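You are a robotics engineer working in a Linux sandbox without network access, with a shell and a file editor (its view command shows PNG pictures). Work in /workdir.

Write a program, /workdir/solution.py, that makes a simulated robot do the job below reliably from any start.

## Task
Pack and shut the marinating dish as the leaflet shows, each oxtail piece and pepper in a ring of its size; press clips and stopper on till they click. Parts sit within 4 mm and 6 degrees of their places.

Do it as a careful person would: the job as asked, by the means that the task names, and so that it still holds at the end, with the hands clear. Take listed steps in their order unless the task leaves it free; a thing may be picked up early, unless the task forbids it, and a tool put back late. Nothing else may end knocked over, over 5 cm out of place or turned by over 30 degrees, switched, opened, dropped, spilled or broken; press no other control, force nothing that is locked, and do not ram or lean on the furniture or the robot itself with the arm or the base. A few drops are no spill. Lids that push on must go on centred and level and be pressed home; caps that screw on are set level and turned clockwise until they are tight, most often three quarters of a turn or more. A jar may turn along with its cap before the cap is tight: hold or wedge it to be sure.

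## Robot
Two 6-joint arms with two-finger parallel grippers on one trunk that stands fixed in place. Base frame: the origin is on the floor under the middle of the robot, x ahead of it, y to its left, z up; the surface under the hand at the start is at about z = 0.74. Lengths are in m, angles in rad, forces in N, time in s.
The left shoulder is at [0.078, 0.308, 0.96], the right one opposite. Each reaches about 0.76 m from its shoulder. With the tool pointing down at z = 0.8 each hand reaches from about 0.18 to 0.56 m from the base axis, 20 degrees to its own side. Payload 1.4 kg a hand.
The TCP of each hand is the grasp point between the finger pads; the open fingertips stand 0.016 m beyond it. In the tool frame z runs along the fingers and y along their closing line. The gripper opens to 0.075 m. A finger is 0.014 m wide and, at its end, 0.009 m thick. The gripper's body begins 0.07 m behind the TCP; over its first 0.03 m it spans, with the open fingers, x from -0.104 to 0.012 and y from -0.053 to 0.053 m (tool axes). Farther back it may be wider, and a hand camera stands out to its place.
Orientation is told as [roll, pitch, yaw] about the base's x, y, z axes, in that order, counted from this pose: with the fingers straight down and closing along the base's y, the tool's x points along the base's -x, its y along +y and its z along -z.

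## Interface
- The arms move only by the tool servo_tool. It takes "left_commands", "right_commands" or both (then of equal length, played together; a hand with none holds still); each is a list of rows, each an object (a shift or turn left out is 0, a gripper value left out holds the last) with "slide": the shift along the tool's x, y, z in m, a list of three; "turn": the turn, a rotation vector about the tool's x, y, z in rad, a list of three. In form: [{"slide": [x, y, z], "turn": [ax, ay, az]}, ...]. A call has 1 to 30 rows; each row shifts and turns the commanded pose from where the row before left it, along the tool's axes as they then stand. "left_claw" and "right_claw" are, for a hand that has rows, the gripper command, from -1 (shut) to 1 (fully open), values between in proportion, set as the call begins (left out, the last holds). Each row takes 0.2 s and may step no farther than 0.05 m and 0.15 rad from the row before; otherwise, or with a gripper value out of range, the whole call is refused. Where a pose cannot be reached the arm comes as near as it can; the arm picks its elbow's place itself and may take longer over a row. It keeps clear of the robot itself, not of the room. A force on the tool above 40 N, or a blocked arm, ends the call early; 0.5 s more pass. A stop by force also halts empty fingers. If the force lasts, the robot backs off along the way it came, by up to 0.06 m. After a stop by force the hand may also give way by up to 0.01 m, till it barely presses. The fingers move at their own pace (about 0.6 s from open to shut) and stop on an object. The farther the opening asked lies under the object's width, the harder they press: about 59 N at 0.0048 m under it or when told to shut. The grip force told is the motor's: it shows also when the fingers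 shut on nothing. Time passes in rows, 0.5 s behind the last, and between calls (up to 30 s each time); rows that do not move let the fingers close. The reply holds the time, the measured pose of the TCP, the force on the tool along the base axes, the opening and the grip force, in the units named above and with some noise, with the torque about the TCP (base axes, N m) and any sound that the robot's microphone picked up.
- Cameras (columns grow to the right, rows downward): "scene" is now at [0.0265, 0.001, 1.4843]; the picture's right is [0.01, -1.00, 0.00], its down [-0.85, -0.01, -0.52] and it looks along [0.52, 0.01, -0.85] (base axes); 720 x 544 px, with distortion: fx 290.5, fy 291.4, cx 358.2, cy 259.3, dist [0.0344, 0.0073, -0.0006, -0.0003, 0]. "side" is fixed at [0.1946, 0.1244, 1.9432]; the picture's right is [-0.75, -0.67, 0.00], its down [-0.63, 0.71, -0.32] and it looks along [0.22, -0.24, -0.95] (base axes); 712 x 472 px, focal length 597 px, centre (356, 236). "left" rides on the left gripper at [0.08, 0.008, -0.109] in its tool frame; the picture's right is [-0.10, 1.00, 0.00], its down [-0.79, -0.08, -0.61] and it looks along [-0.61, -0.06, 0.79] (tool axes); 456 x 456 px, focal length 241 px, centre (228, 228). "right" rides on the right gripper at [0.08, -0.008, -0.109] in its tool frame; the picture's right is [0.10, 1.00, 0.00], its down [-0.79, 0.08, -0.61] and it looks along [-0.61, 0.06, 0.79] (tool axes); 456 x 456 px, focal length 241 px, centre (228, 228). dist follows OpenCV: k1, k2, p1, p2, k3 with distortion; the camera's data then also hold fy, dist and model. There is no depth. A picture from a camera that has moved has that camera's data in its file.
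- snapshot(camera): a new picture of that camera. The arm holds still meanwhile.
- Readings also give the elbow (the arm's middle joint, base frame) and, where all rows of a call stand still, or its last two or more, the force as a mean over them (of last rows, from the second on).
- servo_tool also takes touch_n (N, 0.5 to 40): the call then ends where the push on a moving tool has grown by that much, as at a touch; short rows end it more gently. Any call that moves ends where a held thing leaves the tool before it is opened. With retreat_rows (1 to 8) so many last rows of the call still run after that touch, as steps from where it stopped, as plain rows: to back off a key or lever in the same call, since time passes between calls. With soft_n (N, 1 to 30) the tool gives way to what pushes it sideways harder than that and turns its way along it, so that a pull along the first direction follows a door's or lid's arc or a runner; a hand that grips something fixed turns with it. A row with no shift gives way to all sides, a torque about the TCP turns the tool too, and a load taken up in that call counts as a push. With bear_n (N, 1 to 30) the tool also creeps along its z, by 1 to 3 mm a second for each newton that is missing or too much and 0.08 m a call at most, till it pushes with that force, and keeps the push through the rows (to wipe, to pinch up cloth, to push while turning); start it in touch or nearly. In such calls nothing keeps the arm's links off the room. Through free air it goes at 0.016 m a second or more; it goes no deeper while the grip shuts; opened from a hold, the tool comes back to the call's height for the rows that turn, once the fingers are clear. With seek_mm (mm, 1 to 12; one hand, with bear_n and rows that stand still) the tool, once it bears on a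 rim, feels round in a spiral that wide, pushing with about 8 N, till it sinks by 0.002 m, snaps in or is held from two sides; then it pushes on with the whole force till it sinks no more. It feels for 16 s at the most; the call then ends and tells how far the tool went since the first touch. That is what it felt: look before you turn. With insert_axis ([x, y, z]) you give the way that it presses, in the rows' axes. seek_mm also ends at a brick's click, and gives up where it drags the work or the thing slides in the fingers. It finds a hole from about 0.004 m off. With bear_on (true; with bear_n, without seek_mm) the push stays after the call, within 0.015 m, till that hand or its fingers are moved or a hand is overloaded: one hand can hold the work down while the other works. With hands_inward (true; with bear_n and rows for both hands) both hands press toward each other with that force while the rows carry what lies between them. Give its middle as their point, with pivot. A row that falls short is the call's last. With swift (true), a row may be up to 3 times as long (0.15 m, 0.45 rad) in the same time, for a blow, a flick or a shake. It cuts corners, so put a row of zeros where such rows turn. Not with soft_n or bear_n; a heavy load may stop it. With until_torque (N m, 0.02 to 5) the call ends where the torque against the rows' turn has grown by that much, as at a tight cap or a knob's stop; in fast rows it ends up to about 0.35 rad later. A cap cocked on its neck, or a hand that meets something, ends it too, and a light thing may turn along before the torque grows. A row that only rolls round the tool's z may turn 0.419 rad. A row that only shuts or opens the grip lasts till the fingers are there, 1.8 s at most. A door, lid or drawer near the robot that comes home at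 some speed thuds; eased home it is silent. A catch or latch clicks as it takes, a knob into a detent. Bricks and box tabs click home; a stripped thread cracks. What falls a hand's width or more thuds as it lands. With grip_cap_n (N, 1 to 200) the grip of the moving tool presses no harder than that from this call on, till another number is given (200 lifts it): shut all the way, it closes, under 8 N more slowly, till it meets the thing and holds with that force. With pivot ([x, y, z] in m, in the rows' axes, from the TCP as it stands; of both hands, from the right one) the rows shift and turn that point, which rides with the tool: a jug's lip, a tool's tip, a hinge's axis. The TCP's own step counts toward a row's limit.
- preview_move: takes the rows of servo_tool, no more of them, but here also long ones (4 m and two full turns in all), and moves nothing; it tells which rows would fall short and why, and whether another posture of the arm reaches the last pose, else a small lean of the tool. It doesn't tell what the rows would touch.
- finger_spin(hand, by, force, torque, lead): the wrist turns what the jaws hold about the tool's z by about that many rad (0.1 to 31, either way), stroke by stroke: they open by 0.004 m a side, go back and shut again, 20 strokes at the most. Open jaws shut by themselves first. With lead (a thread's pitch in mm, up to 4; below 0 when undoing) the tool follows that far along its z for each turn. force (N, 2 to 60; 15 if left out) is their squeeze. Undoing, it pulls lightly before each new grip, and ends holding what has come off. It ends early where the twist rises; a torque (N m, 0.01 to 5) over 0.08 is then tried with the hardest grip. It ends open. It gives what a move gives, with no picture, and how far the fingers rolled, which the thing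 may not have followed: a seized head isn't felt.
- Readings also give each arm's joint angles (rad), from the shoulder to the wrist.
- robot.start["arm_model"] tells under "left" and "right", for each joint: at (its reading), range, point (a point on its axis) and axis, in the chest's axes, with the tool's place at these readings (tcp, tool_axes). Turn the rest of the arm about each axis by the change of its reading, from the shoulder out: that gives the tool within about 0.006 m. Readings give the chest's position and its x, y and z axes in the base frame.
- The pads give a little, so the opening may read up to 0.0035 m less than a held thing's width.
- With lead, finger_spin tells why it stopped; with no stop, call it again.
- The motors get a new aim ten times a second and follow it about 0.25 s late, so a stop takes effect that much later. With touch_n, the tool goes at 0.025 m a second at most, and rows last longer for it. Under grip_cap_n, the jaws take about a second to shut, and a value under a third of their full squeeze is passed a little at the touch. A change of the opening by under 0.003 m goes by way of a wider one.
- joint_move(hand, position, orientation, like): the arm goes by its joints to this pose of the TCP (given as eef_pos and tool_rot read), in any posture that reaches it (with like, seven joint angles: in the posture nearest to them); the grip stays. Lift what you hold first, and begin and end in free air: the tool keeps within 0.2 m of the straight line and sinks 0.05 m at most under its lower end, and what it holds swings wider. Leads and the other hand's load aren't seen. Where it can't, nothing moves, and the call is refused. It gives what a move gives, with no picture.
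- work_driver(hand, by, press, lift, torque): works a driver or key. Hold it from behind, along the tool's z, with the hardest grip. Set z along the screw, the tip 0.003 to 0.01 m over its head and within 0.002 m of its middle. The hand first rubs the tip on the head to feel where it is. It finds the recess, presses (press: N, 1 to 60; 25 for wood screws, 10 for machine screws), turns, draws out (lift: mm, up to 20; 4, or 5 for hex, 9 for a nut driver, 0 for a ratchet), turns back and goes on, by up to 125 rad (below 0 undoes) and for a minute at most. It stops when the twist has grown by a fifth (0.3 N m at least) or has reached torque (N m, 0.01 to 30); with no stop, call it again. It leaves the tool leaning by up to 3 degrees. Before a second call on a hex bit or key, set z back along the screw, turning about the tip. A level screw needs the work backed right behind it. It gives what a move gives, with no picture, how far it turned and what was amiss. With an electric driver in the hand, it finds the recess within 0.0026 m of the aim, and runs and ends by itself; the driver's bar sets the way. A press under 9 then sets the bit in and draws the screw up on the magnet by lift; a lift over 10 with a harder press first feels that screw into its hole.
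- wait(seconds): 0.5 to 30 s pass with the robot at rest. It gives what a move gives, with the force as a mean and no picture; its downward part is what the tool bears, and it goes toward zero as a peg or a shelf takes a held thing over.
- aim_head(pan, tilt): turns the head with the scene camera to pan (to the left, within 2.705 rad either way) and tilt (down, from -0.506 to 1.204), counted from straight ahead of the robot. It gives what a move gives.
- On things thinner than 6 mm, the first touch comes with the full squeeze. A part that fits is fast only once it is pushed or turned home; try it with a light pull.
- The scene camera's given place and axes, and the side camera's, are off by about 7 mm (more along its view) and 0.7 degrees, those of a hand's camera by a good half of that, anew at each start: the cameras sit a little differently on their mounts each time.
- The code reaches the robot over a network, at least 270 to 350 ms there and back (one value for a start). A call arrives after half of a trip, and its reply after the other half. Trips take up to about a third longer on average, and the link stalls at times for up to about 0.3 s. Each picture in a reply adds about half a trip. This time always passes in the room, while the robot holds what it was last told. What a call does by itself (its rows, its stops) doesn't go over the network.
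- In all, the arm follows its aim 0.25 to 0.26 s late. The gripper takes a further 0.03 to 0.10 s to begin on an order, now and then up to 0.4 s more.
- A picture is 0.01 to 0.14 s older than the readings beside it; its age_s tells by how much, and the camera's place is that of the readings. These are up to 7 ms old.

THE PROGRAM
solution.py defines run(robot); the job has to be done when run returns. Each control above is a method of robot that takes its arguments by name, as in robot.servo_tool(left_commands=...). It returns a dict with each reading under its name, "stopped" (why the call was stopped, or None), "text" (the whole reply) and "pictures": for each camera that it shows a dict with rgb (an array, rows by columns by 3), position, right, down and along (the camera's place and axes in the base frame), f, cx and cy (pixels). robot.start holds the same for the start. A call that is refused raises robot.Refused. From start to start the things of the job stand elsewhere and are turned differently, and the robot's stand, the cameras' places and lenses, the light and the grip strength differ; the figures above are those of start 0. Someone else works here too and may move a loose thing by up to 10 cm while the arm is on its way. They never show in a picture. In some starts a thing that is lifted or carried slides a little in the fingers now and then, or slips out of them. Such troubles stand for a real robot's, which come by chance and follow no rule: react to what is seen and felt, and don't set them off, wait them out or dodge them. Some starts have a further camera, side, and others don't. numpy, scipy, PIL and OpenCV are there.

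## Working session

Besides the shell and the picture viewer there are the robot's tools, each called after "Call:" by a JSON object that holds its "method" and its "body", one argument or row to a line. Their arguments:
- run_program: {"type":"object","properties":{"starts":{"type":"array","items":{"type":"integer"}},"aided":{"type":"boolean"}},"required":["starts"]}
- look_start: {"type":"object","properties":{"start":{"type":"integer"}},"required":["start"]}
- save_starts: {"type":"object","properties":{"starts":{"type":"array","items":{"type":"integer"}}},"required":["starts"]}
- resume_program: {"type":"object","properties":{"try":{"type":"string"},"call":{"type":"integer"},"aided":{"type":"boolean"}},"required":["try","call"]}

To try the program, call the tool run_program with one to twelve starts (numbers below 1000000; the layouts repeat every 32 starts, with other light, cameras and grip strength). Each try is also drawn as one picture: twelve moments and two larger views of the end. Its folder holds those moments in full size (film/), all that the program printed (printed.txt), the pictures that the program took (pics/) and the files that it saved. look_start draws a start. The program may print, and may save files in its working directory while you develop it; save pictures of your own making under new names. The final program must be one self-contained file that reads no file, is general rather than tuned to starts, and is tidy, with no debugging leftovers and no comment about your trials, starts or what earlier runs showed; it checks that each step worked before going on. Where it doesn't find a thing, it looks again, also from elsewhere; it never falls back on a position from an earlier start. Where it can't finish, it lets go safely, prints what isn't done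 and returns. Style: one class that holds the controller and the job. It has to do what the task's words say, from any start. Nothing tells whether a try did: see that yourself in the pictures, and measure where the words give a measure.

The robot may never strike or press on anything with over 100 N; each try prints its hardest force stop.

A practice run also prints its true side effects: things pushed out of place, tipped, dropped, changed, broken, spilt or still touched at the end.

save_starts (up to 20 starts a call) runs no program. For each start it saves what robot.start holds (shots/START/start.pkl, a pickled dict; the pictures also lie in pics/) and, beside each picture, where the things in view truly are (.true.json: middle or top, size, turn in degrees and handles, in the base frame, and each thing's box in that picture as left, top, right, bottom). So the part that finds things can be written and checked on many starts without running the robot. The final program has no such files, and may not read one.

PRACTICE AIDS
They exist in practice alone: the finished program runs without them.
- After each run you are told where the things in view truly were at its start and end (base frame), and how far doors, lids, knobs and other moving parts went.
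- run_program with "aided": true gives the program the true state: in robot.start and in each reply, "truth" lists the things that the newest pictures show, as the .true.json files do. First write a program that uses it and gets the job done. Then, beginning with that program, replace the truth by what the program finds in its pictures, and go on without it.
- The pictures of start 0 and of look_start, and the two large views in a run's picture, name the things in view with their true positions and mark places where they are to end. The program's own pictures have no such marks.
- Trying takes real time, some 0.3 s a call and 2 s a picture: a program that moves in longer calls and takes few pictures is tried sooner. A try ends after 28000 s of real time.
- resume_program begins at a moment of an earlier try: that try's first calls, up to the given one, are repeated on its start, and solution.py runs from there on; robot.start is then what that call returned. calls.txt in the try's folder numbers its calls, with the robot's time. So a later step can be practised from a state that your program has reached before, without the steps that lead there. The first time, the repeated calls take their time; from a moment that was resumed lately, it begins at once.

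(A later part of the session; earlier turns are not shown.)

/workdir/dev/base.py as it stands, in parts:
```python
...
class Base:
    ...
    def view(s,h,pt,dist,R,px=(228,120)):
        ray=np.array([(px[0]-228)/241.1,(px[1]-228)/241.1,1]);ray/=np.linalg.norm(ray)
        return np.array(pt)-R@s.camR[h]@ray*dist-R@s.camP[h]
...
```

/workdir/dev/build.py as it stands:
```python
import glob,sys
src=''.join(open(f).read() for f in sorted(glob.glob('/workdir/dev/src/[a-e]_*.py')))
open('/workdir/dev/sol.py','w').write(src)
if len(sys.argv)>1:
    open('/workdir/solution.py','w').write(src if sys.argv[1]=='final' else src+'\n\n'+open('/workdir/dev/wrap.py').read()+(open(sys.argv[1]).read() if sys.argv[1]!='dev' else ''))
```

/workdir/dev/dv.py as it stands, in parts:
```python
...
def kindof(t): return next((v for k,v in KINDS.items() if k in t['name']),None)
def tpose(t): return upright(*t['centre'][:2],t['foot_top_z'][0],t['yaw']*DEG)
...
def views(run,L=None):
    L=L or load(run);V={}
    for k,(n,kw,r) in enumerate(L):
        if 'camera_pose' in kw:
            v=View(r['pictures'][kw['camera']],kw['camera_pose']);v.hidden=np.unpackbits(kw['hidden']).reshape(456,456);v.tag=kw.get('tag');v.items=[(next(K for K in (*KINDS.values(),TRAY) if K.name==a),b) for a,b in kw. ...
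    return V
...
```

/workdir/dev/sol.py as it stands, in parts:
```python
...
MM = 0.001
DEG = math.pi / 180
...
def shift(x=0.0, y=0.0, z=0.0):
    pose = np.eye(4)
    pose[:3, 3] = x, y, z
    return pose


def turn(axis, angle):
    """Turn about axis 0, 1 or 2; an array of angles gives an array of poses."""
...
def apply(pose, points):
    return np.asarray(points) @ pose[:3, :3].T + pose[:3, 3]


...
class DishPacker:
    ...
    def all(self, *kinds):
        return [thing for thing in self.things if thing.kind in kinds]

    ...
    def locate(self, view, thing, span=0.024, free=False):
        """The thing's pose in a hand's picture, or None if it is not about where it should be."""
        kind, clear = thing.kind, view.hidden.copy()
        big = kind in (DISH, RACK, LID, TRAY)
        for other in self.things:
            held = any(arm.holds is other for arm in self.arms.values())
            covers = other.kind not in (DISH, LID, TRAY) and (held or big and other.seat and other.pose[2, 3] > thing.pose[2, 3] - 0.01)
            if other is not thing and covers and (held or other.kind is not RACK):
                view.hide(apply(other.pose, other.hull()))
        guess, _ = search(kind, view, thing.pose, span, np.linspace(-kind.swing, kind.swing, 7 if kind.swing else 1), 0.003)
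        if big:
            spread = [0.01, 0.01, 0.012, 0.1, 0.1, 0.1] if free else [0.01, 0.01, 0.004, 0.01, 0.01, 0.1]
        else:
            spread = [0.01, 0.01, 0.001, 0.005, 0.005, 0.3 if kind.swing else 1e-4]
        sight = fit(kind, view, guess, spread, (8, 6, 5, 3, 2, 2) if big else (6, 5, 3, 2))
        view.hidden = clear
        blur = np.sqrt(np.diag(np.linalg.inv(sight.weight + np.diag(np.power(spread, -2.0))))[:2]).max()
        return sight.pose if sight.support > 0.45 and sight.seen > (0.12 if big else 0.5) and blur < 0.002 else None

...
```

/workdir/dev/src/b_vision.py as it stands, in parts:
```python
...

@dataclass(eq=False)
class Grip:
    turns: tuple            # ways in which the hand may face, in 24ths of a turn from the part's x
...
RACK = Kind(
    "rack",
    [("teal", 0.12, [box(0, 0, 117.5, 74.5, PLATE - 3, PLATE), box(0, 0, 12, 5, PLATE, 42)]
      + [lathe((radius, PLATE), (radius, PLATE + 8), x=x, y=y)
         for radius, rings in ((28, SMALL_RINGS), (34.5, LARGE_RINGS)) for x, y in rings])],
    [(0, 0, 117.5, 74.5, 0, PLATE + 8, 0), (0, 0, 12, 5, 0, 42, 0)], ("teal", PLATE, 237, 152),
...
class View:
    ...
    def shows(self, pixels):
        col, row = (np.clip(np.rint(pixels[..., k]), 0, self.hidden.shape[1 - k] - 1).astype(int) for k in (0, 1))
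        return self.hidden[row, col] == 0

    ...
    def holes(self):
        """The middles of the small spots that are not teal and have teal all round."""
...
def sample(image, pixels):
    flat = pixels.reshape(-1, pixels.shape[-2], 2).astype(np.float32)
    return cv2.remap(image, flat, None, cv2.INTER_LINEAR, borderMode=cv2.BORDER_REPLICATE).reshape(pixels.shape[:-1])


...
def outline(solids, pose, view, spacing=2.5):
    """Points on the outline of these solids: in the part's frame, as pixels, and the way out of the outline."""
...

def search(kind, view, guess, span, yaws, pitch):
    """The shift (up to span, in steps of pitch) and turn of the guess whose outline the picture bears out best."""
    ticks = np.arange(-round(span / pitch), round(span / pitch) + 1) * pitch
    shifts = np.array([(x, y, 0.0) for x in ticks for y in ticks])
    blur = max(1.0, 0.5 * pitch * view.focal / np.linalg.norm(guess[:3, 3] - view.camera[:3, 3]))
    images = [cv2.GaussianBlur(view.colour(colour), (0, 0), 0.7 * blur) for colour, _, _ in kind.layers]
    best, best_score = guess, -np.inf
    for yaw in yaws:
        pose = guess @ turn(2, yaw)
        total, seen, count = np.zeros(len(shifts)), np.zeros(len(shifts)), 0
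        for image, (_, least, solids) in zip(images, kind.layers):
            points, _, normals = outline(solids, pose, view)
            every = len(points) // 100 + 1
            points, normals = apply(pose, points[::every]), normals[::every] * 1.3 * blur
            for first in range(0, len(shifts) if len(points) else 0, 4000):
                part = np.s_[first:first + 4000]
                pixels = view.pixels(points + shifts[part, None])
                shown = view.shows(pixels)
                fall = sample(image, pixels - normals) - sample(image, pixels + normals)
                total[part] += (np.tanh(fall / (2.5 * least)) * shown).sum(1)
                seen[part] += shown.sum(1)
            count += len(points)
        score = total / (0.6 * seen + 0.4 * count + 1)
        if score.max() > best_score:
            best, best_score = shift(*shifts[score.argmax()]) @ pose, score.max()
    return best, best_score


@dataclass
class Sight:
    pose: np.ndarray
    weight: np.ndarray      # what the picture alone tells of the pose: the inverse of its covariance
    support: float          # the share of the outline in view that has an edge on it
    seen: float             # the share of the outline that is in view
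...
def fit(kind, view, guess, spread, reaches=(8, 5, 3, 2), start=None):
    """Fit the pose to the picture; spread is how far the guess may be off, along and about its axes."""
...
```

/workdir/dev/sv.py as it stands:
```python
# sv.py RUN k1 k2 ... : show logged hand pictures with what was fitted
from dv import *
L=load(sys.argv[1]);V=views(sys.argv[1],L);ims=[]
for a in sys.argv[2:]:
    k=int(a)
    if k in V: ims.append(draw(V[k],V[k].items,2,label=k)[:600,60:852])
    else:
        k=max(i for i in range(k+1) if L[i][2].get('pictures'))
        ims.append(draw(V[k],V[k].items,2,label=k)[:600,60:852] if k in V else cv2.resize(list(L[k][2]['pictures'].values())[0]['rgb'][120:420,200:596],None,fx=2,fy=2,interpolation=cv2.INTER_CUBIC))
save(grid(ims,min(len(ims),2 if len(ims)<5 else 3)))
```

Call:
{"method": "run_program", "body": {
  "starts": [21,16],
  "aided": true
}}

```text
start 21: the program ran to its end; ended at 331 s after 127 calls; force stops 0; side effects: none; picture: runs/017_start21/film.png
truly, at the start (base frame, m): marinating dish middle [0.295, -0.1, 0.77], turned -90.0 degrees; marinating rack middle [0.449, 0.2, 0.761], turned -90.0 degrees; large curried oxtail piece middle [0.311, 0.412, 0.757], turned 121.0 degrees; large curried oxtail piece middle [0.312, 0.192, 0.761], turned -2.0 degrees; large curried oxtail piece middle [0.245, 0.116, 0.761], turned 65.0 degrees; large curried oxtail piece middle [0.328, 0.333, 0.757], turned 93.0 degrees; small curried oxtail piece middle [0.291, 0.266, 0.761], turned -90.0 degrees; small curried oxtail piece middle [0.313, 0.116, 0.761], turned -2.0 degrees; scotch bonnet pepper middle [0.436, 0.047, 0.756], turned -80.0 degrees; scotch bonnet pepper middle [0.5, 0.044, 0.756], turned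 54.0 degrees; marinating lid middle [0.319, -0.456, 0.757], turned 113.0 degrees; lid clip middle [0.497, -0.28, 0.751], turned 31.0 degrees; lid clip middle [0.437, -0.082, 0.751], turned 106.0 degrees; lid clip middle [0.468, -0.215, 0.751], turned 97.0 degrees; lid clip middle [0.472, -0.161, 0.751], turned 32.0 degrees; vent stopper middle [0.423, -0.005, 0.752], turned 155.0 degrees
truly, at the end (base frame, m): marinating dish middle [0.295, -0.1, 0.77], turned -90.0 degrees; marinating rack middle [0.443, 0.2, 0.761], turned -91.0 degrees; large curried oxtail piece middle [0.311, 0.412, 0.757], turned 121.0 degrees; large curried oxtail piece middle [0.312, 0.192, 0.761], turned -2.0 degrees; large curried oxtail piece middle [0.245, 0.116, 0.761], turned 65.0 degrees; large curried oxtail piece middle [0.328, 0.333, 0.757], turned 93.0 degrees; small curried oxtail piece middle [0.291, 0.266, 0.761], turned -90.0 degrees; small curried oxtail piece middle [0.313, 0.116, 0.761], turned -2.0 degrees; scotch bonnet pepper middle [0.436, 0.047, 0.756], turned -80.0 degrees; scotch bonnet pepper middle [0.5, 0.044, 0.756], turned 54.0 degrees; marinating lid middle [0.319, -0.456, 0.757], turned 113.0 degrees; lid clip middle [0.497, -0.28, 0.751], turned 31.0 degrees; lid clip middle [0.437, -0.082, 0.751], turned 106.0 degrees; lid clip middle [0.468, -0.215, 0.751], turned 97.0 degrees; lid clip middle [0.472, -0.161, 0.751], turned 32.0 degrees; vent stopper middle [0.423, -0.005, 0.752], turned 155.0 degrees
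Trying again: the dish is not where it was seen
Trying again: the fingers have not got the rack
Trying again: the dish is not where it was seen
Trying again: the dish is not where it was seen
Trying again: the fingers have not got the rack
Trying again: the dish is not where it was seen
Not done: rack, pepper, small oxtail, large oxtail, lid, clip, stopper

start 16: the program ran to its end; ended at 153 s after 61 calls; force stops 0; side effects: none; picture: runs/017_start16/film.png
truly, at the start (base frame, m): marinating dish middle [0.318, -0.092, 0.77], turned -86.0 degrees; marinating rack middle [0.581, 0.262, 0.761], turned 96.0 degrees; large curried oxtail piece middle [0.364, 0.281, 0.761], turned -79.0 degrees; large curried oxtail piece middle [0.353, 0.206, 0.761], turned -12.0 degrees; large curried oxtail piece middle [0.275, 0.143, 0.761], turned 55.0 degrees; large curried oxtail piece middle [0.298, 0.292, 0.761], turned 122.0 degrees; small curried oxtail piece middle [0.52, 0.05, 0.757], turned -87.0 degrees; small curried oxtail piece middle [0.341, 0.132, 0.761], turned -12.0 degrees; scotch bonnet pepper middle [0.506, -0.095, 0.756], turned -21.0 degrees; scotch bonnet pepper middle [0.462, -0.229, 0.756], turned 0.0 degrees; marinating lid middle [0.408, -0.402, 0.757], turned -178.0 degrees; lid clip middle [0.45, -0.106, 0.751], turned -143.0 degrees; lid clip middle [0.456, 0.028, 0.751], turned -48.0 degrees; lid clip middle [0.54, 0.108, 0.751], turned -75.0 degrees; lid clip middle [0.484, -0.153, 0.751], turned 88.0 degrees; vent stopper middle [0.382, -0.286, 0.752], turned -154.0 degrees
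truly, at the end (base frame, m): marinating dish middle [0.318, -0.092, 0.77], turned -86.0 degrees; marinating rack middle [0.581, 0.262, 0.761], turned 96.0 degrees; large curried oxtail piece middle [0.364, 0.281, 0.761], turned -79.0 degrees; large curried oxtail piece middle [0.353, 0.206, 0.761], turned -12.0 degrees; large curried oxtail piece middle [0.275, 0.143, 0.761], turned 55.0 degrees; large curried oxtail piece middle [0.298, 0.292, 0.761], turned 122.0 degrees; small curried oxtail piece middle [0.52, 0.05, 0.757], turned -87.0 degrees; small curried oxtail piece middle [0.341, 0.132, 0.761], turned -12.0 degrees; scotch bonnet pepper middle [0.506, -0.095, 0.756], turned -21.0 degrees; scotch bonnet pepper middle [0.462, -0.229, 0.756], turned 0.0 degrees; marinating lid middle [0.408, -0.402, 0.757], turned -178.0 degrees; lid clip middle [0.45, -0.106, 0.751], turned -143.0 degrees; lid clip middle [0.456, 0.028, 0.751], turned -48.0 degrees; lid clip middle [0.54, 0.108, 0.751], turned -75.0 degrees; lid clip middle [0.484, -0.153, 0.751], turned 88.0 degrees; vent stopper middle [0.382, -0.286, 0.752], turned -154.0 degrees
Trying again: the rack is not where it was seen
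Trying again: the rack is not where it was seen
Not done: rack, pepper, small oxtail, large oxtail, lid, clip, stopper
```

```bash
cd /workdir/runs; head -40 017_start21/notes.txt | cut -c1-330; echo; cat 017_start16/notes.txt | cut -c1-250
```

```text
4 11s survey 17 rack[-8.3 6.2 0.0 -0.3] lid[-1.4 18.1 -0.0 0.4] dish[-6.0 14.9 -0.0 -0.3] pepp[-8.3 8.6 0.0 -88.0] pepp[-9.6 9.4 0.0 -51.2] larg[-4.3 3.0 0.0 -5.4] larg[-4.6 5.7 -0.0 -9.1] larg[-7.0 4.5 -0.0 -9.9] larg[-4.6 2.8 0.0 -7.5] smal[-5.2 1.5 -0.0 24.8] smal[-4.0 6.8 -0.0 14.3] clip[-9.5 14.2 0.0 2.9] clip[-8.9 15.1 0.0
5 11s survey 17 dish[-6.0 14.9 -0.0 -0.3] rack[-8.3 6.2 0.0 -0.3] lid[-1.4 18.1 -0.0 0.4] pepp[-8.3 8.6 0.0 -88.0] pepp[-9.6 9.4 0.0 -51.2] larg[-4.3 3.0 0.0 -5.4] larg[-4.6 2.8 0.0 -7.5] larg[-4.6 5.7 -0.0 -9.1] larg[-7.0 4.5 -0.0 -9.9] smal[-5.2 1.5 -0.0 24.8] smal[-4.0 6.8 -0.0 14.3] clip[-9.5 14.2 0.0 2.9] clip[-8.9 15.1 0.0
22 66s survey 17 dish[-6.0 14.9 -0.0 -0.3] rack[-8.3 6.2 0.0 -0.3] lid[-1.4 18.1 -0.0 0.4] pepp[-8.3 8.6 0.0 -88.0] pepp[-9.6 9.4 0.0 -51.2] larg[-4.6 2.8 0.0 -7.5] larg[-4.3 3.0 0.0 -5.4] larg[-4.6 5.7 -0.0 -9.1] larg[-7.0 4.5 -0.0 -9.9] smal[-5.2 1.5 -0.0 24.8] smal[-4.0 6.8 -0.0 14.3] clip[-9.5 14.2 0.0 2.9] clip[-10.6 18.4 0
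22 66s calibrated left [-0.1 -0.0 -0.0 -3.9 -1.1 1.5] [-24.7 3.3 2.2 -0.0 -0.1 -0.0] [0.2 1.0 -1.0 0.4 -0.0 -0.0]
22 66s PLAN rack [440.7 206.2 740.0] left seat [289.0 -85.1 746.0] cost 0.3 w10 face 180 tilt 8 spin 0  cpu 0.2
24 76s    locate rack  sup 0.96 seen 0.52 h32 moved [0.3 -0.4 -0.6 0.2 0.2 0.3] err[-8.0 6.5 -0.6 0.1]
27 83s   lower [36.0 13.0 0.0] miss [0.0 -0.5 0.6] F[-0.4 -0.5 0.2] lag[-1.5 0.2 -3.0]
29 86s  take True gap 11.1
31 91s    hold sup 0.66 seen 0.45 h31 gap 11.1 moved [-0.6 0.2 -0.2 0.4 0.2 -0.1] err[-7.0 4.9 3.1 0.5]
33 94s    hold sup 0.56 seen 0.45 h30 gap 11.1 moved [0.0 -0.0 -0.0 -0.1 -0.0 -0.0] err[-8.2 4.7 4.3 -0.6]
33 94s    locate dish NONE sup 0.97 seen 0.25 h0 moved [-11.3 2.5 0.1 -0.1 -0.2 -0.1] err[-8.6 3.6 0.1 -0.5]
33 94s SETBACK the dish is not where it was seen
36 104s   lower [15.0 -2.0] miss [0.9 -0.1 2.5] F[0.4 0.0 0.9] lag[0.1 -0.1 -2.1]
40 114s survey 17 dish[-6.0 14.9 -0.0 -0.3] rack[-7.2 5.6 -0.3 -0.0] lid[-1.4 18.1 -0.0 0.4] pepp[-8.3 8.6 0.0 -88.0] pepp[-9.6 9.4 0.0 -51.2] larg[-4.3 3.0 0.0 -5.4] larg[-4.6 2.8 0.0 -7.5] larg[-7.0 4.5 -0.0 -9.9] larg[-4.6 5.7 -0.0 -9.1] smal[-5.2 1.5 -0.0 24.8] smal[-4.0 6.8 -0.0 14.3] clip[-9.5 14.2 0.0 2.9] clip[-8.9 15.1 
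40 114s PLAN rack [440.8 205.6 739.7] left seat [289.0 -85.1 746.0] cost 0.3 w10 face 180 tilt 8 spin 0  cpu 0.1
42 123s    locate rack  sup 0.86 seen 0.60 h0 moved [-19.4 0.9 0.0 -0.0 -0.3 0.1] err[-8.1 -13.8 -0.2 0.0]
42 123s  take False gap 26.0
42 123s PLAN rack [439.9 186.2 739.7] left seat [289.0 -85.1 746.0] cost 0.3 w10 face 180 tilt 8 spin 0  cpu 0.2
44 126s    locate rack  sup 0.84 seen 0.58 h0 moved [-20.4 -0.2 0.1 0.0 -0.2 0.0] err[-7.9 -34.2 -0.3 0.1]
44 126s  take False gap 26.0
44 126s PLAN rack [440.1 165.8 739.7] left seat [289.0 -85.1 746.0] cost 0.3 w10 face 180 tilt 8 spin 0  cpu 0.2
46 128s    locate rack  sup 0.80 seen 0.55 h0 moved [-15.3 0.3 0.6 -0.1 -0.0 -0.1] err[-8.2 -49.4 0.3 0.0]
46 128s  take False gap 26.0
46 128s PLAN rack [439.8 150.6 739.7] left seat [289.0 -85.1 746.0] cost 0.3 w10 face 180 tilt 8 spin 0  cpu 0.2
48 130s    locate rack  sup 0.79 seen 0.58 h0 moved [-22.0 -0.0 0.3 0.0 -0.2 0.0] err[-8.1 -71.4 -0.0 0.0]
48 130s    locate pepper  sup 0.83 seen 0.76 h0 moved [2.0 4.5 0.1 -0.0 0.0 -0.0] err[-9.3 3.8 0.1 -88.0]
48 130s  take False gap 26.0
48 130s PLAN rack [439.9 128.6 739.7] left seat [289.0 -85.1 746.0] cost 0.3 w10 face 180 tilt 8 spin 0  cpu 0.1
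50 133s    locate rack  sup 0.71 seen 0.56 h0 moved [-17.0 -0.1 0.4 -0.0 -0.1 0.0] 
50 133s    locate pepper  sup 0.89 seen 0.68 h0 moved [0.7 0.1 0.1 -0.0 0.0 -0.0] err[-10.0 3.5 0.1 -88.0]
50 133s    locate pepper  sup 1.00 seen 0.54 h0 moved [-1.1 3.7 0.0 -0.0 0.0 0.0] err[-8.3 5.8 0.0 -51.2]
50 133s  take False gap 26.0
50 133s PLAN rack [440.0 111.6 739.7] left seat [289.0 -85.1 746.0] cost 0.3 w10 face 180 tilt 8 spin 0  cpu 0.2
52 135s    locate rack  sup 0.68 seen 0.54 h0 moved [-10.4 -0.3 0.4 -0.0 -0.2 0.0] 
52 135s    locate pepper  sup 0.75 seen 0.67 h0 moved [-0.6 -0.6 0.1 -0.0 0.0 -0.0] err[-9.5 4.1 0.1 -88.0]
52 135s    locate pepper  sup 1.00 seen 0.67 h0 moved [-0.3 0.1 -0.0 0.0 0.0 -0.0] err[-8.0 5.7 -0.0 -51.2]
55 143s   lower [36.0 13.0 0.0] miss [0.0 0.4 -0.0] F[1.1 0.1 0.6] lag[-0.9 0.2 -3.1]
56 144s SETBACK the fingers have not got the rack
60 155s survey 17 dish[-6.0 14.9 -0.0 -0.3] rack[-8.9 6.1 0.0 0.1] lid[-1.4 18.1 -0.0 0.4] pepp[-9.5 4.1 0.0 -88.0] pepp[-8.0 5.7 0.0 -51.2] larg[-4.6 2.8 0.0 -7.5] larg[-4.3 3.0 0.0 -5.4] larg[-4.6 5.7 -0.0 -9.1] larg[-7.0 4.5 -0.0 -9.9] smal[-5.2 1.5 -0.0 24.8] smal[-4.0 6.8 -0.0 14.3] clip[-9.5 14.2 0.0 2.9] clip[-8.9 15.1 0.
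60 155s PLAN rack [439.1 206.1 740.0] left seat [289.0 -85.1 746.0] cost 0.3 w10 face 180 tilt 8 spin 0  cpu 0.2

4 10s survey 17 rack[-8.9 -4.9 0.0 -0.2] lid[-8.5 -6.9 -0.0 -0.3] dish[-7.8 -5.5 0.0 -0.1] pepp[-9.4 -4.6 0.0 9.0] pepp[-8.0 -5.9 0.0 -33.9] larg[-7.9 -5.8 0.0 -7.4] larg[-9.7 -5.8 0.0 -9.5] larg[-9.1 -5.7 0.0 -11.7] larg[-9.0 -4.2 0.0 -5.8] smal[-7.
5 10s survey 17 dish[-7.8 -5.5 0.0 -0.1] rack[-8.9 -4.9 0.0 -0.2] lid[-8.5 -6.9 -0.0 -0.3] pepp[-9.4 -4.6 0.0 9.0] pepp[-8.0 -5.9 0.0 -33.9] larg[-7.9 -5.8 0.0 -7.4] larg[-9.7 -5.8 0.0 -9.5] larg[-9.1 -5.7 0.0 -11.7] larg[-9.0 -4.2 0.0 -5.8] smal[-7.
22 63s survey 17 dish[-7.8 -5.5 0.0 -0.1] rack[-8.9 -4.9 0.0 -0.2] lid[-8.5 -6.9 -0.0 -0.3] pepp[-9.4 -4.6 0.0 9.0] pepp[-8.0 -5.9 0.0 -33.9] larg[-9.7 -5.8 0.0 -9.5] larg[-7.9 -5.8 0.0 -7.4] larg[-9.1 -5.7 0.0 -11.7] larg[-9.0 -4.2 0.0 -5.8] smal[-7
22 63s calibrated left [0.0 0.3 -0.1 0.8 1.0 -0.9] [-5.8 -1.7 -0.1 0.1 -0.2 0.0] [-5.9 5.4 1.4 -0.2 -0.1 -0.0]
22 63s PLAN rack [572.1 257.1 740.0] left seat [310.2 -97.5 746.0] cost 1.0 w10 face 0 tilt 8 spin 180  cpu 0.1
24 70s    locate rack  sup 0.88 seen 0.54 h4 moved [26.4 -0.8 0.6 -0.1 -0.2 0.7] err[-10.7 21.5 0.6 0.5]
24 70s  take False gap 26.3
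24 70s PLAN rack [570.3 283.5 740.0] left seat [310.2 -97.5 746.0] cost 0.8 w10 face 0 tilt 8 spin 180  cpu 0.1
26 73s    locate rack  sup 0.84 seen 0.52 h0 moved [20.1 0.4 0.8 0.0 -0.0 -0.1] err[-13.3 41.4 0.8 0.3]
26 73s  take False gap 26.3
26 73s PLAN rack [567.7 303.4 740.0] left seat [310.2 -97.5 746.0] cost 0.7 w10 face 0 tilt 8 spin 180  cpu 0.1
28 75s    locate rack  sup 0.80 seen 0.52 h1 moved [24.4 -0.3 0.9 -0.1 -0.1 -0.0] err[-15.7 65.7 0.9 0.3]
28 75s  take False gap 26.3
28 75s PLAN rack [565.3 327.7 740.0] left seat [310.2 -97.5 746.0] cost 0.7 w10 face 0 tilt 8 spin 180  cpu 0.1
30 77s    locate rack  sup 0.74 seen 0.52 h0 moved [24.3 -0.2 0.9 0.0 0.0 -0.0] 
30 77s  take False gap 26.3
30 77s PLAN rack [562.8 351.8 740.0] left seat [310.2 -97.5 746.0] cost 0.7 w10 face 0 tilt 8 spin 180  cpu 0.1
32 79s    locate rack  sup 0.61 seen 0.53 h0 moved [21.6 0.2 1.1 -0.0 -0.0 0.1] 
32 79s  take False gap 26.3
32 79s PLAN rack [560.3 373.2 740.0] left seat [310.2 -97.5 746.0] cost 0.7 w10 face 180 tilt 8 spin 0  cpu 0.1
34 87s    locate rack NONE sup 0.39 seen 0.47 h0 moved [-2.8 -0.8 1.0 -0.1 -0.0 0.1] 
34 87s SETBACK the rack is not where it was seen
38 98s survey 17 dish[-7.8 -5.5 0.0 -0.1] rack[-8.9 -4.9 0.0 -0.2] lid[-8.5 -6.9 -0.0 -0.3] pepp[-9.4 -4.6 0.0 9.0] pepp[-8.0 -5.9 0.0 -33.9] larg[-7.9 -5.8 0.0 -7.4] larg[-9.7 -5.8 0.0 -9.5] larg[-9.1 -5.7 0.0 -11.7] larg[-9.0 -4.2 0.0 -5.8] smal[-7
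38 98s PLAN rack [572.1 257.1 740.0] left seat [310.2 -97.5 746.0] cost 1.0 w10 face 0 tilt 8 spin 180  cpu 0.1
40 106s    locate rack  sup 0.88 seen 0.53 h0 moved [21.5 -1.1 0.4 -0.0 -0.1 0.7] err[-10.0 16.6 0.4 0.5]
40 106s  take False gap 26.4
40 106s PLAN rack [571.0 278.6 740.0] left seat [310.2 -97.5 746.0] cost 0.8 w10 face 0 tilt 8 spin 180  cpu 0.1
42 108s    locate rack  sup 0.86 seen 0.53 h0 moved [22.8 -0.4 1.6 -0.0 -0.1 -0.2] err[-12.2 39.3 1.6 0.3]
42 108s  take False gap 26.4
42 108s PLAN rack [568.8 301.3 740.0] left seat [310.2 -97.5 746.0] cost 0.7 w10 face 0 tilt 8 spin 180  cpu 0.1
44 110s    locate rack  sup 0.82 seen 0.53 h0 moved [25.1 0.4 0.7 -0.0 -0.0 -0.0] err[-15.4 64.2 0.7 0.3]
44 110s  take False gap 26.4
44 110s PLAN rack [565.6 326.2 740.0] left seat [310.2 -97.5 746.0] cost 0.7 w10 face 0 tilt 8 spin 180  cpu 0.1
46 113s    locate rack  sup 0.76 seen 0.53 h0 moved [24.3 -0.1 0.5 0.1 0.0 -0.1] 
46 113s  take False gap 26.4
46 113s PLAN rack [563.0 350.3 740.0] left seat [310.2 -97.5 746.0] cost 0.7 w10 face 0 tilt 8 spin 180  cpu 0.1
48 115s    locate rack  sup 0.64 seen 0.52 h0 moved [19.4 0.1 1.0 0.0 0.0 0.1] 
48 115s  take False gap 26.4
48 115s PLAN rack [560.8 369.6 740.0] left seat [310.2 -97.5 746.0] cost 0.7 w10 face 180 tilt 8 spin 0  cpu 0.2
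50 122s    locate rack NONE sup 0.38 seen 0.50 h0 moved [-10.2 0.3 0.8 -0.0 -0.1 0.1] 
50 122s SETBACK the rack is not where it was seen
54 134s survey 17 dish[-7.8 -5.5 0.0 -0.1] rack[-8.9 -4.9 0.0 -0.2] lid[-8.5 -6.9 -0.0 -0.3] pepp[-9.4 -4.6 0.0 9.0] pepp[-8.0 -5.9 0.0 -33.9] larg[-7.9 -5.8 0.0 -7.4] larg[-9.7 -5.8 0.0 -9.5] larg[-9.1 -5.7 0.0 -11.7] larg[-9.0 -4.2 0.0 -5.8] smal[-
54 134s PLAN rack [572.1 257.1 740.0] left seat [310.2 -97.5 746.0] cost 1.0 w10 face 0 tilt 8 spin 180  cpu 0.1
56 141s    locate rack  sup 0.88 seen 0.53 h4 moved [26.3 -0.8 0.5 -0.0 -0.2 0.6] err[-10.8 21.4 0.5 0.4]
56 141s  take False gap 26.3
56 141s PLAN rack [570.2 283.4 740.0] left seat [310.2 -97.5 746.0] cost 0.8 w10 face 0 tilt 8 spin 180  cpu 0.1
58 143s    locate rack  sup 0.84 seen 0.52 h0 moved [19.5 -0.0 0.7 0.1 -0.1 -0.1] err[-12.9 40.8 0.7 0.3]
58 143s  take False gap 26.3
61 153s END
```

```bash
cd /workdir/dev; python sv.py 017_start21 24 31 33 42; cp img/m.png img/a.png; python sv.py 017_start16 24 26;  cp img/m.png img/b.png; python -c "
import cv2,numpy as np
cv2.imwrite('img/m.png',np.vstack([cv2.imread('img/a.png'),cv2.imread('img/b.png')]))"
```

```text
(no output)
```

View /workdir/dev/img/m.png

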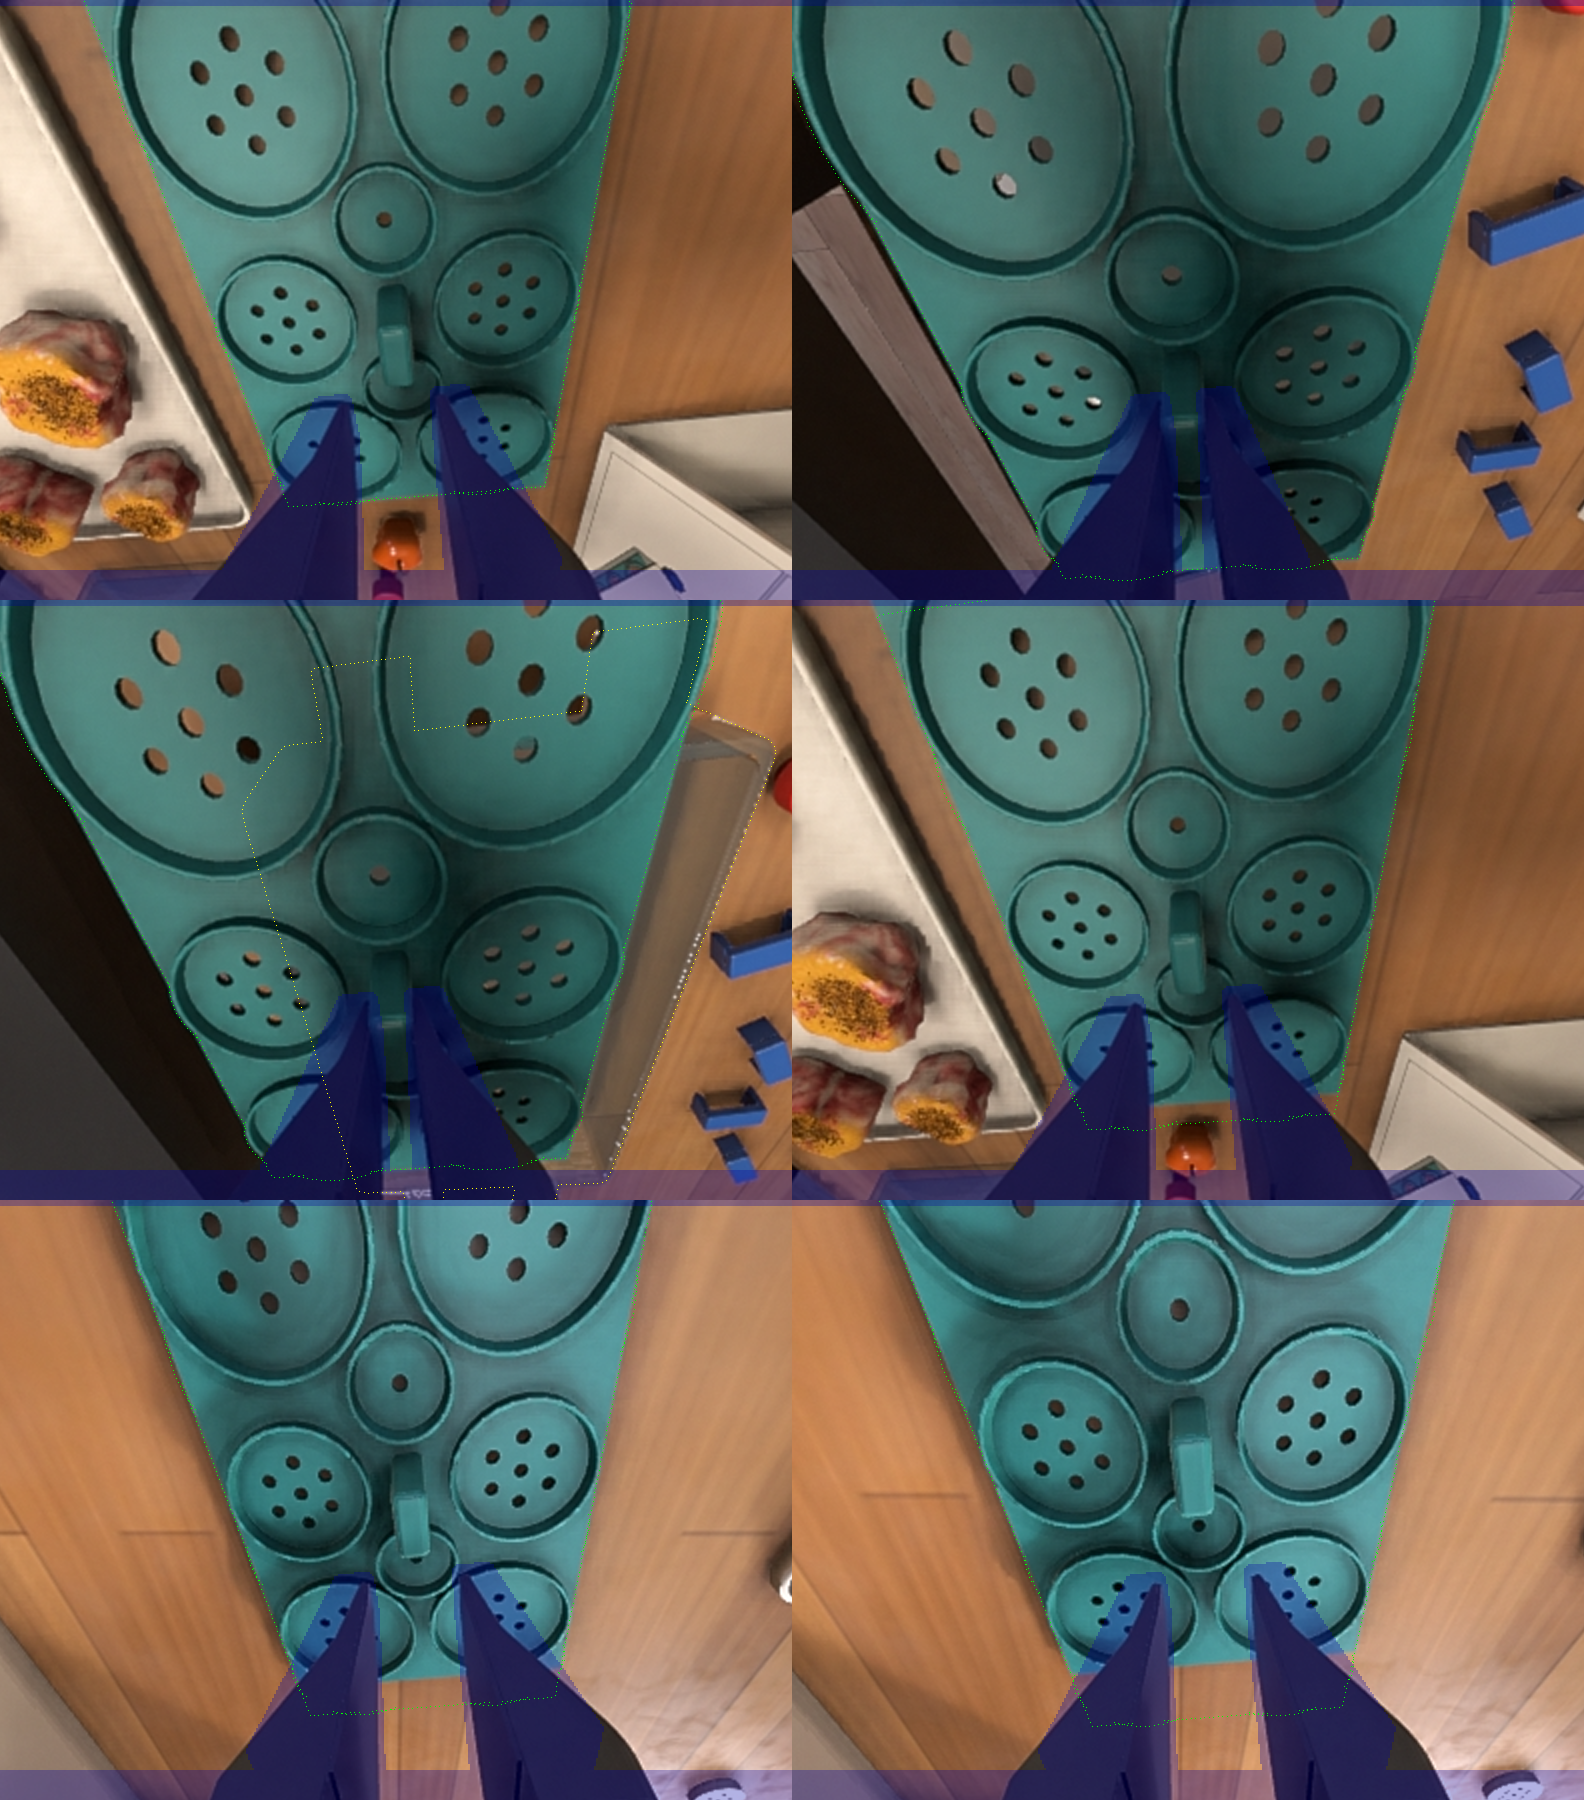

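```bash
cd /workdir/dev; python - <<'E'
p='src/b_vision.py';s=open(p).read()
i=s.index('def search(');j=s.index('@dataclass\nclass Sight')
s=s[:i]+'''def search(kind, view, guess, span, yaws, pitch):
    """The shift (up to span, in steps of pitch) and turn of the guess whose outline the picture bears out best."""
    ticks = np.arange(-round(span / pitch), round(span / pitch) + 1) * pitch
    shifts = np.array([(x, y, 0.0) for x in ticks for y in ticks])
    blur = max(1.0, 0.5 * pitch * view.focal / np.linalg.norm(guess[:3, 3] - view.camera[:3, 3]))
    total, seen = np.zeros((2, len(yaws), len(shifts)))
    for colour, least, solids in kind.layers:
        image = cv2.GaussianBlur(view.colour(colour), (0, 0), 0.7 * blur)
        for k, yaw in enumerate(yaws):
            pose = guess @ turn(2, yaw)
            points, pixels, normals = outline(solids, pose, view)
            close = (np.abs(pixels - view.centre) < 1.5 * view.centre).all(1)
            every = close.sum() // 110 + 1
            points, normals = apply(pose, points[close][::every]), normals[close][::every] * 1.3 * blur
            for first in range(0, len(shifts) if len(points) > 1 else 0, 4000):
                part = np.s_[first:first + 4000]
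                pixels = view.pixels(points + shifts[part, None])
                length = np.minimum(np.linalg.norm(np.gradient(pixels, axis=1), axis=-1), 4 * every) * view.shows(pixels)
                fall = sample(image, pixels - normals) - sample(image, pixels + normals)
                total[k, part] += (np.tanh(fall / (2.5 * least)) * length).sum(1)
                seen[k, part] += length.sum(1)
    if kind.holes is not None and len(view.holes()):
        spots = np.ones(view.hidden.shape, np.uint8)
        spots[tuple(np.rint(view.holes()).astype(int).T[::-1])] = 0
        spots = np.exp(-0.5 * (cv2.distanceTransform(spots, cv2.DIST_L2, 3) / blur) ** 2)
        for k, yaw in enumerate(yaws):
            total[k] += 10 * sample(spots, view.pixels(apply(guess @ turn(2, yaw), kind.holes) + shifts[:, None])).sum(1)
    score = total / (0.6 * seen + 0.4 * seen.max() + 1)
    k, best = np.unravel_index(score.argmax(), score.shape)
    return shift(*shifts[best]) @ guess @ turn(2, yaws[k])


'''+s[j:]
open(p,'w').write(s)
import re,glob
for p in glob.glob('src/[c-e]_*.py'):
    s=open(p).read();s=re.sub(r'(\w+), _ = search',r'\1 = search',s);s=s.replace("and blur < 0.002 else","and blur < (0.004 if big else 0.002) else");open(p,'w').write(s)
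E
python build.py pdev.py; python feas.py survey; cat > t25.py <<'E'
from dv import *
for run,ks in (('017_start21',(24,42,44)),('017_start16',(24,26,28))):
    V=views(run)
    for k in ks:
        v=V[k];t=[t for t in v.truth if kindof(t) is RACK][0];g=shift(-.008,0,0)@tpose(t)
        P=search(RACK,v,g,.024,np.linspace(-6,6,7)*DEG,.003);s=fit(RACK,v,P,[.01,.01,.004,.01,.01,.1],(8,6,5,3,2,2));print((s.pose-tpose(t))[:3,3]/MM,s.holes,s.support)
E
python t25.py
```

```text
21 17 4.2s 4s
t6 17 4.0s 4s
11 17 3.5s 3s
12 16 3.6s BAD clip 4s
32 17 4.1s 4s
35 17 4.1s 4s
39 17 3.6s 4s
40 17 3.6s BAD lid 4s
42 17 3.5s 3s
47 17 3.6s 4s
48 17 3.5s 4s
49 17 3.9s 4s
56 17 4.0s 4s
62 17 4.0s 4s
[-7.993  6.454 -0.561] 32 0.9602888086642599
[-8.284  5.807 -0.499] 33 0.950354609929078
[-7.895  6.094 -0.4  ] 28 0.9541984732824428
[-7.839 -4.315  0.205] 27 0.9285714285714286
[-8.222 -5.35   0.712] 25 0.9799196787148594
[-7.877 -5.768  0.673] 28 0.957345971563981
```

Call:
{"method": "run_program", "body": {
  "starts": [21,16],
  "aided": true
}}

```text
start 21: the program ran to its end; ended at 836 s after 334 calls; force stops 0; side effects: none; picture: runs/018_start21/film.png
truly, at the start (base frame, m): marinating dish middle [0.295, -0.1, 0.77], turned -90.0 degrees; marinating rack middle [0.449, 0.2, 0.761], turned -90.0 degrees; large curried oxtail piece middle [0.311, 0.412, 0.757], turned 121.0 degrees; large curried oxtail piece middle [0.312, 0.192, 0.761], turned -2.0 degrees; large curried oxtail piece middle [0.245, 0.116, 0.761], turned 65.0 degrees; large curried oxtail piece middle [0.328, 0.333, 0.757], turned 93.0 degrees; small curried oxtail piece middle [0.291, 0.266, 0.761], turned -90.0 degrees; small curried oxtail piece middle [0.313, 0.116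, 0.761], turned -2.0 degrees; scotch bonnet pepper middle [0.436, 0.047, 0.756], turned -80.0 degrees; scotch bonnet pepper middle [0.5, 0.044, 0.756], turned 54.0 degrees; marinating lid middle [0.319, -0.456, 0.757], turned 113.0 degrees; lid clip middle [0.497, -0.28, 0.751], turned 31.0 degrees; lid clip middle [0.437, -0.082, 0.751], turned 106.0 degrees; lid clip middle [0.468, -0.215, 0.751], turned 97.0 degrees; lid clip middle [0.472, -0.161, 0.751], turned 32.0 degrees; vent stopper middle [0.423, -0.005, 0.752], turned 155.0 degrees
truly, at the end (base frame, m): marinating dish middle [0.295, -0.1, 0.77], turned -90.0 degrees; marinating rack middle [0.293, -0.102, 0.767], turned -90.0 degrees; large curried oxtail piece middle [0.254, -0.175, 0.77], turned 141.0 degrees; large curried oxtail piece middle [0.327, -0.02, 0.771], turned -44.0 degrees; large curried oxtail piece middle [0.336, -0.178, 0.77], turned -145.0 degrees; large curried oxtail piece middle [0.252, -0.027, 0.77], turned 149.0 degrees; small curried oxtail piece middle [0.249, -0.1, 0.77], turned -129.0 degrees; small curried oxtail piece middle [0.333, -0.105, 0.77], turned 46.0 degrees; scotch bonnet pepper middle [0.292, -0.138, 0.769], turned -122.0 degrees; scotch bonnet pepper middle [0.291, -0.066, 0.769], turned 22.0 degrees; marinating lid middle [0.319, -0.456, 0.757], turned 113.0 degrees; lid clip middle [0.497, -0.28, 0.751], turned 31.0 degrees; lid clip middle [0.437, -0.082, 0.751], turned 106.0 degrees; lid clip middle [0.468, -0.215, 0.751], turned 97.0 degrees; lid clip middle [0.472, -0.161, 0.751], turned 32.0 degrees; vent stopper middle [0.423, -0.005, 0.752], turned 155.0 degrees
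Trying again: the fingers have not got the large oxtail
Trying again: the fingers have not got the large oxtail
Trying again: the large oxtail is not where it was put
Trying again: the rack is not where it was seen
Trying again: no hand can bring the large oxtail to its place
Trying again: no hand can bring the large oxtail to its place
Trying again: no hand can bring the large oxtail to its place
Trying again: no hand can bring the large oxtail to its place
Trying again: no hand can bring the large oxtail to its place
Not done: large oxtail, lid, clip, stopper

start 16: the program ran to its end; ended at 1000 s after 393 calls; force stops 0; side effects: none; picture: runs/018_start16/film.png
truly, at the start (base frame, m): marinating dish middle [0.318, -0.092, 0.77], turned -86.0 degrees; marinating rack middle [0.581, 0.262, 0.761], turned 96.0 degrees; large curried oxtail piece middle [0.364, 0.281, 0.761], turned -79.0 degrees; large curried oxtail piece middle [0.353, 0.206, 0.761], turned -12.0 degrees; large curried oxtail piece middle [0.275, 0.143, 0.761], turned 55.0 degrees; large curried oxtail piece middle [0.298, 0.292, 0.761], turned 122.0 degrees; small curried oxtail piece middle [0.52, 0.05, 0.757], turned -87.0 degrees; small curried oxtail piece middle [0.341, 0.132, 0.761], turned -12.0 degrees; scotch bonnet pepper middle [0.506, -0.095, 0.756], turned -21.0 degrees; scotch bonnet pepper middle [0.462, -0.229, 0.756], turned 0.0 degrees; marinating lid middle [0.408, -0.402, 0.757], turned -178.0 degrees; lid clip middle [0.45, -0.106, 0.751], turned -143.0 degrees; lid clip middle [0.456, 0.028, 0.751], turned -48.0 degrees; lid clip middle [0.54, 0.108, 0.751], turned -75.0 degrees; lid clip middle [0.484, -0.153, 0.751], turned 88.0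 degrees; vent stopper middle [0.382, -0.286, 0.752], turned -154.0 degrees
truly, at the end (base frame, m): marinating dish middle [0.318, -0.092, 0.77], turned -86.0 degrees; marinating rack middle [0.319, -0.094, 0.767], turned -86.0 degrees; large curried oxtail piece middle [0.352, -0.015, 0.77], turned 131.0 degrees; large curried oxtail piece middle [0.277, -0.028, 0.77], turned 87.0 degrees; large curried oxtail piece middle [0.363, -0.166, 0.77], turned 97.0 degrees; large curried oxtail piece middle [0.285, -0.174, 0.77], turned 150.0 degrees; small curried oxtail piece middle [0.366, -0.092, 0.77], turned 93.0 degrees; small curried oxtail piece middle [0.27, -0.101, 0.773], turned 74.0 degrees; scotch bonnet pepper middle [0.321, -0.128, 0.769], turned -142.0 degrees; scotch bonnet pepper middle [0.316, -0.06, 0.769], turned 175.0 degrees; marinating lid middle [0.408, -0.402, 0.757], turned -178.0 degrees; lid clip middle [0.45, -0.106, 0.751], turned -143.0 degrees; lid clip middle [0.456, 0.028, 0.751], turned -48.0 degrees; lid clip middle [0.54, 0.108, 0.751], turned -75.0 degrees; lid clip middle [0.484, -0.153, 0.751], turned 88.0 degrees; vent stopper middle [0.382, -0.286, 0.752], turned -154.0 degrees
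Trying again: the right camera cannot make out the rack
Trying again: no free way for the right hand
Trying again: the rack is not where it was seen
Trying again: the rack is not where it was seen
Trying again: the fingers have not got the large oxtail
Trying again: the fingers have not got the large oxtail
Trying again: the fingers have not got the large oxtail
Trying again: the large oxtail is not where it was seen
Trying again: the fingers have not got the large oxtail
Trying again: the fingers have not got the large oxtail
Trying again: the fingers have not got the large oxtail
Trying again: the fingers have not got the large oxtail
Not done: large oxtail, lid, clip, stopper
```

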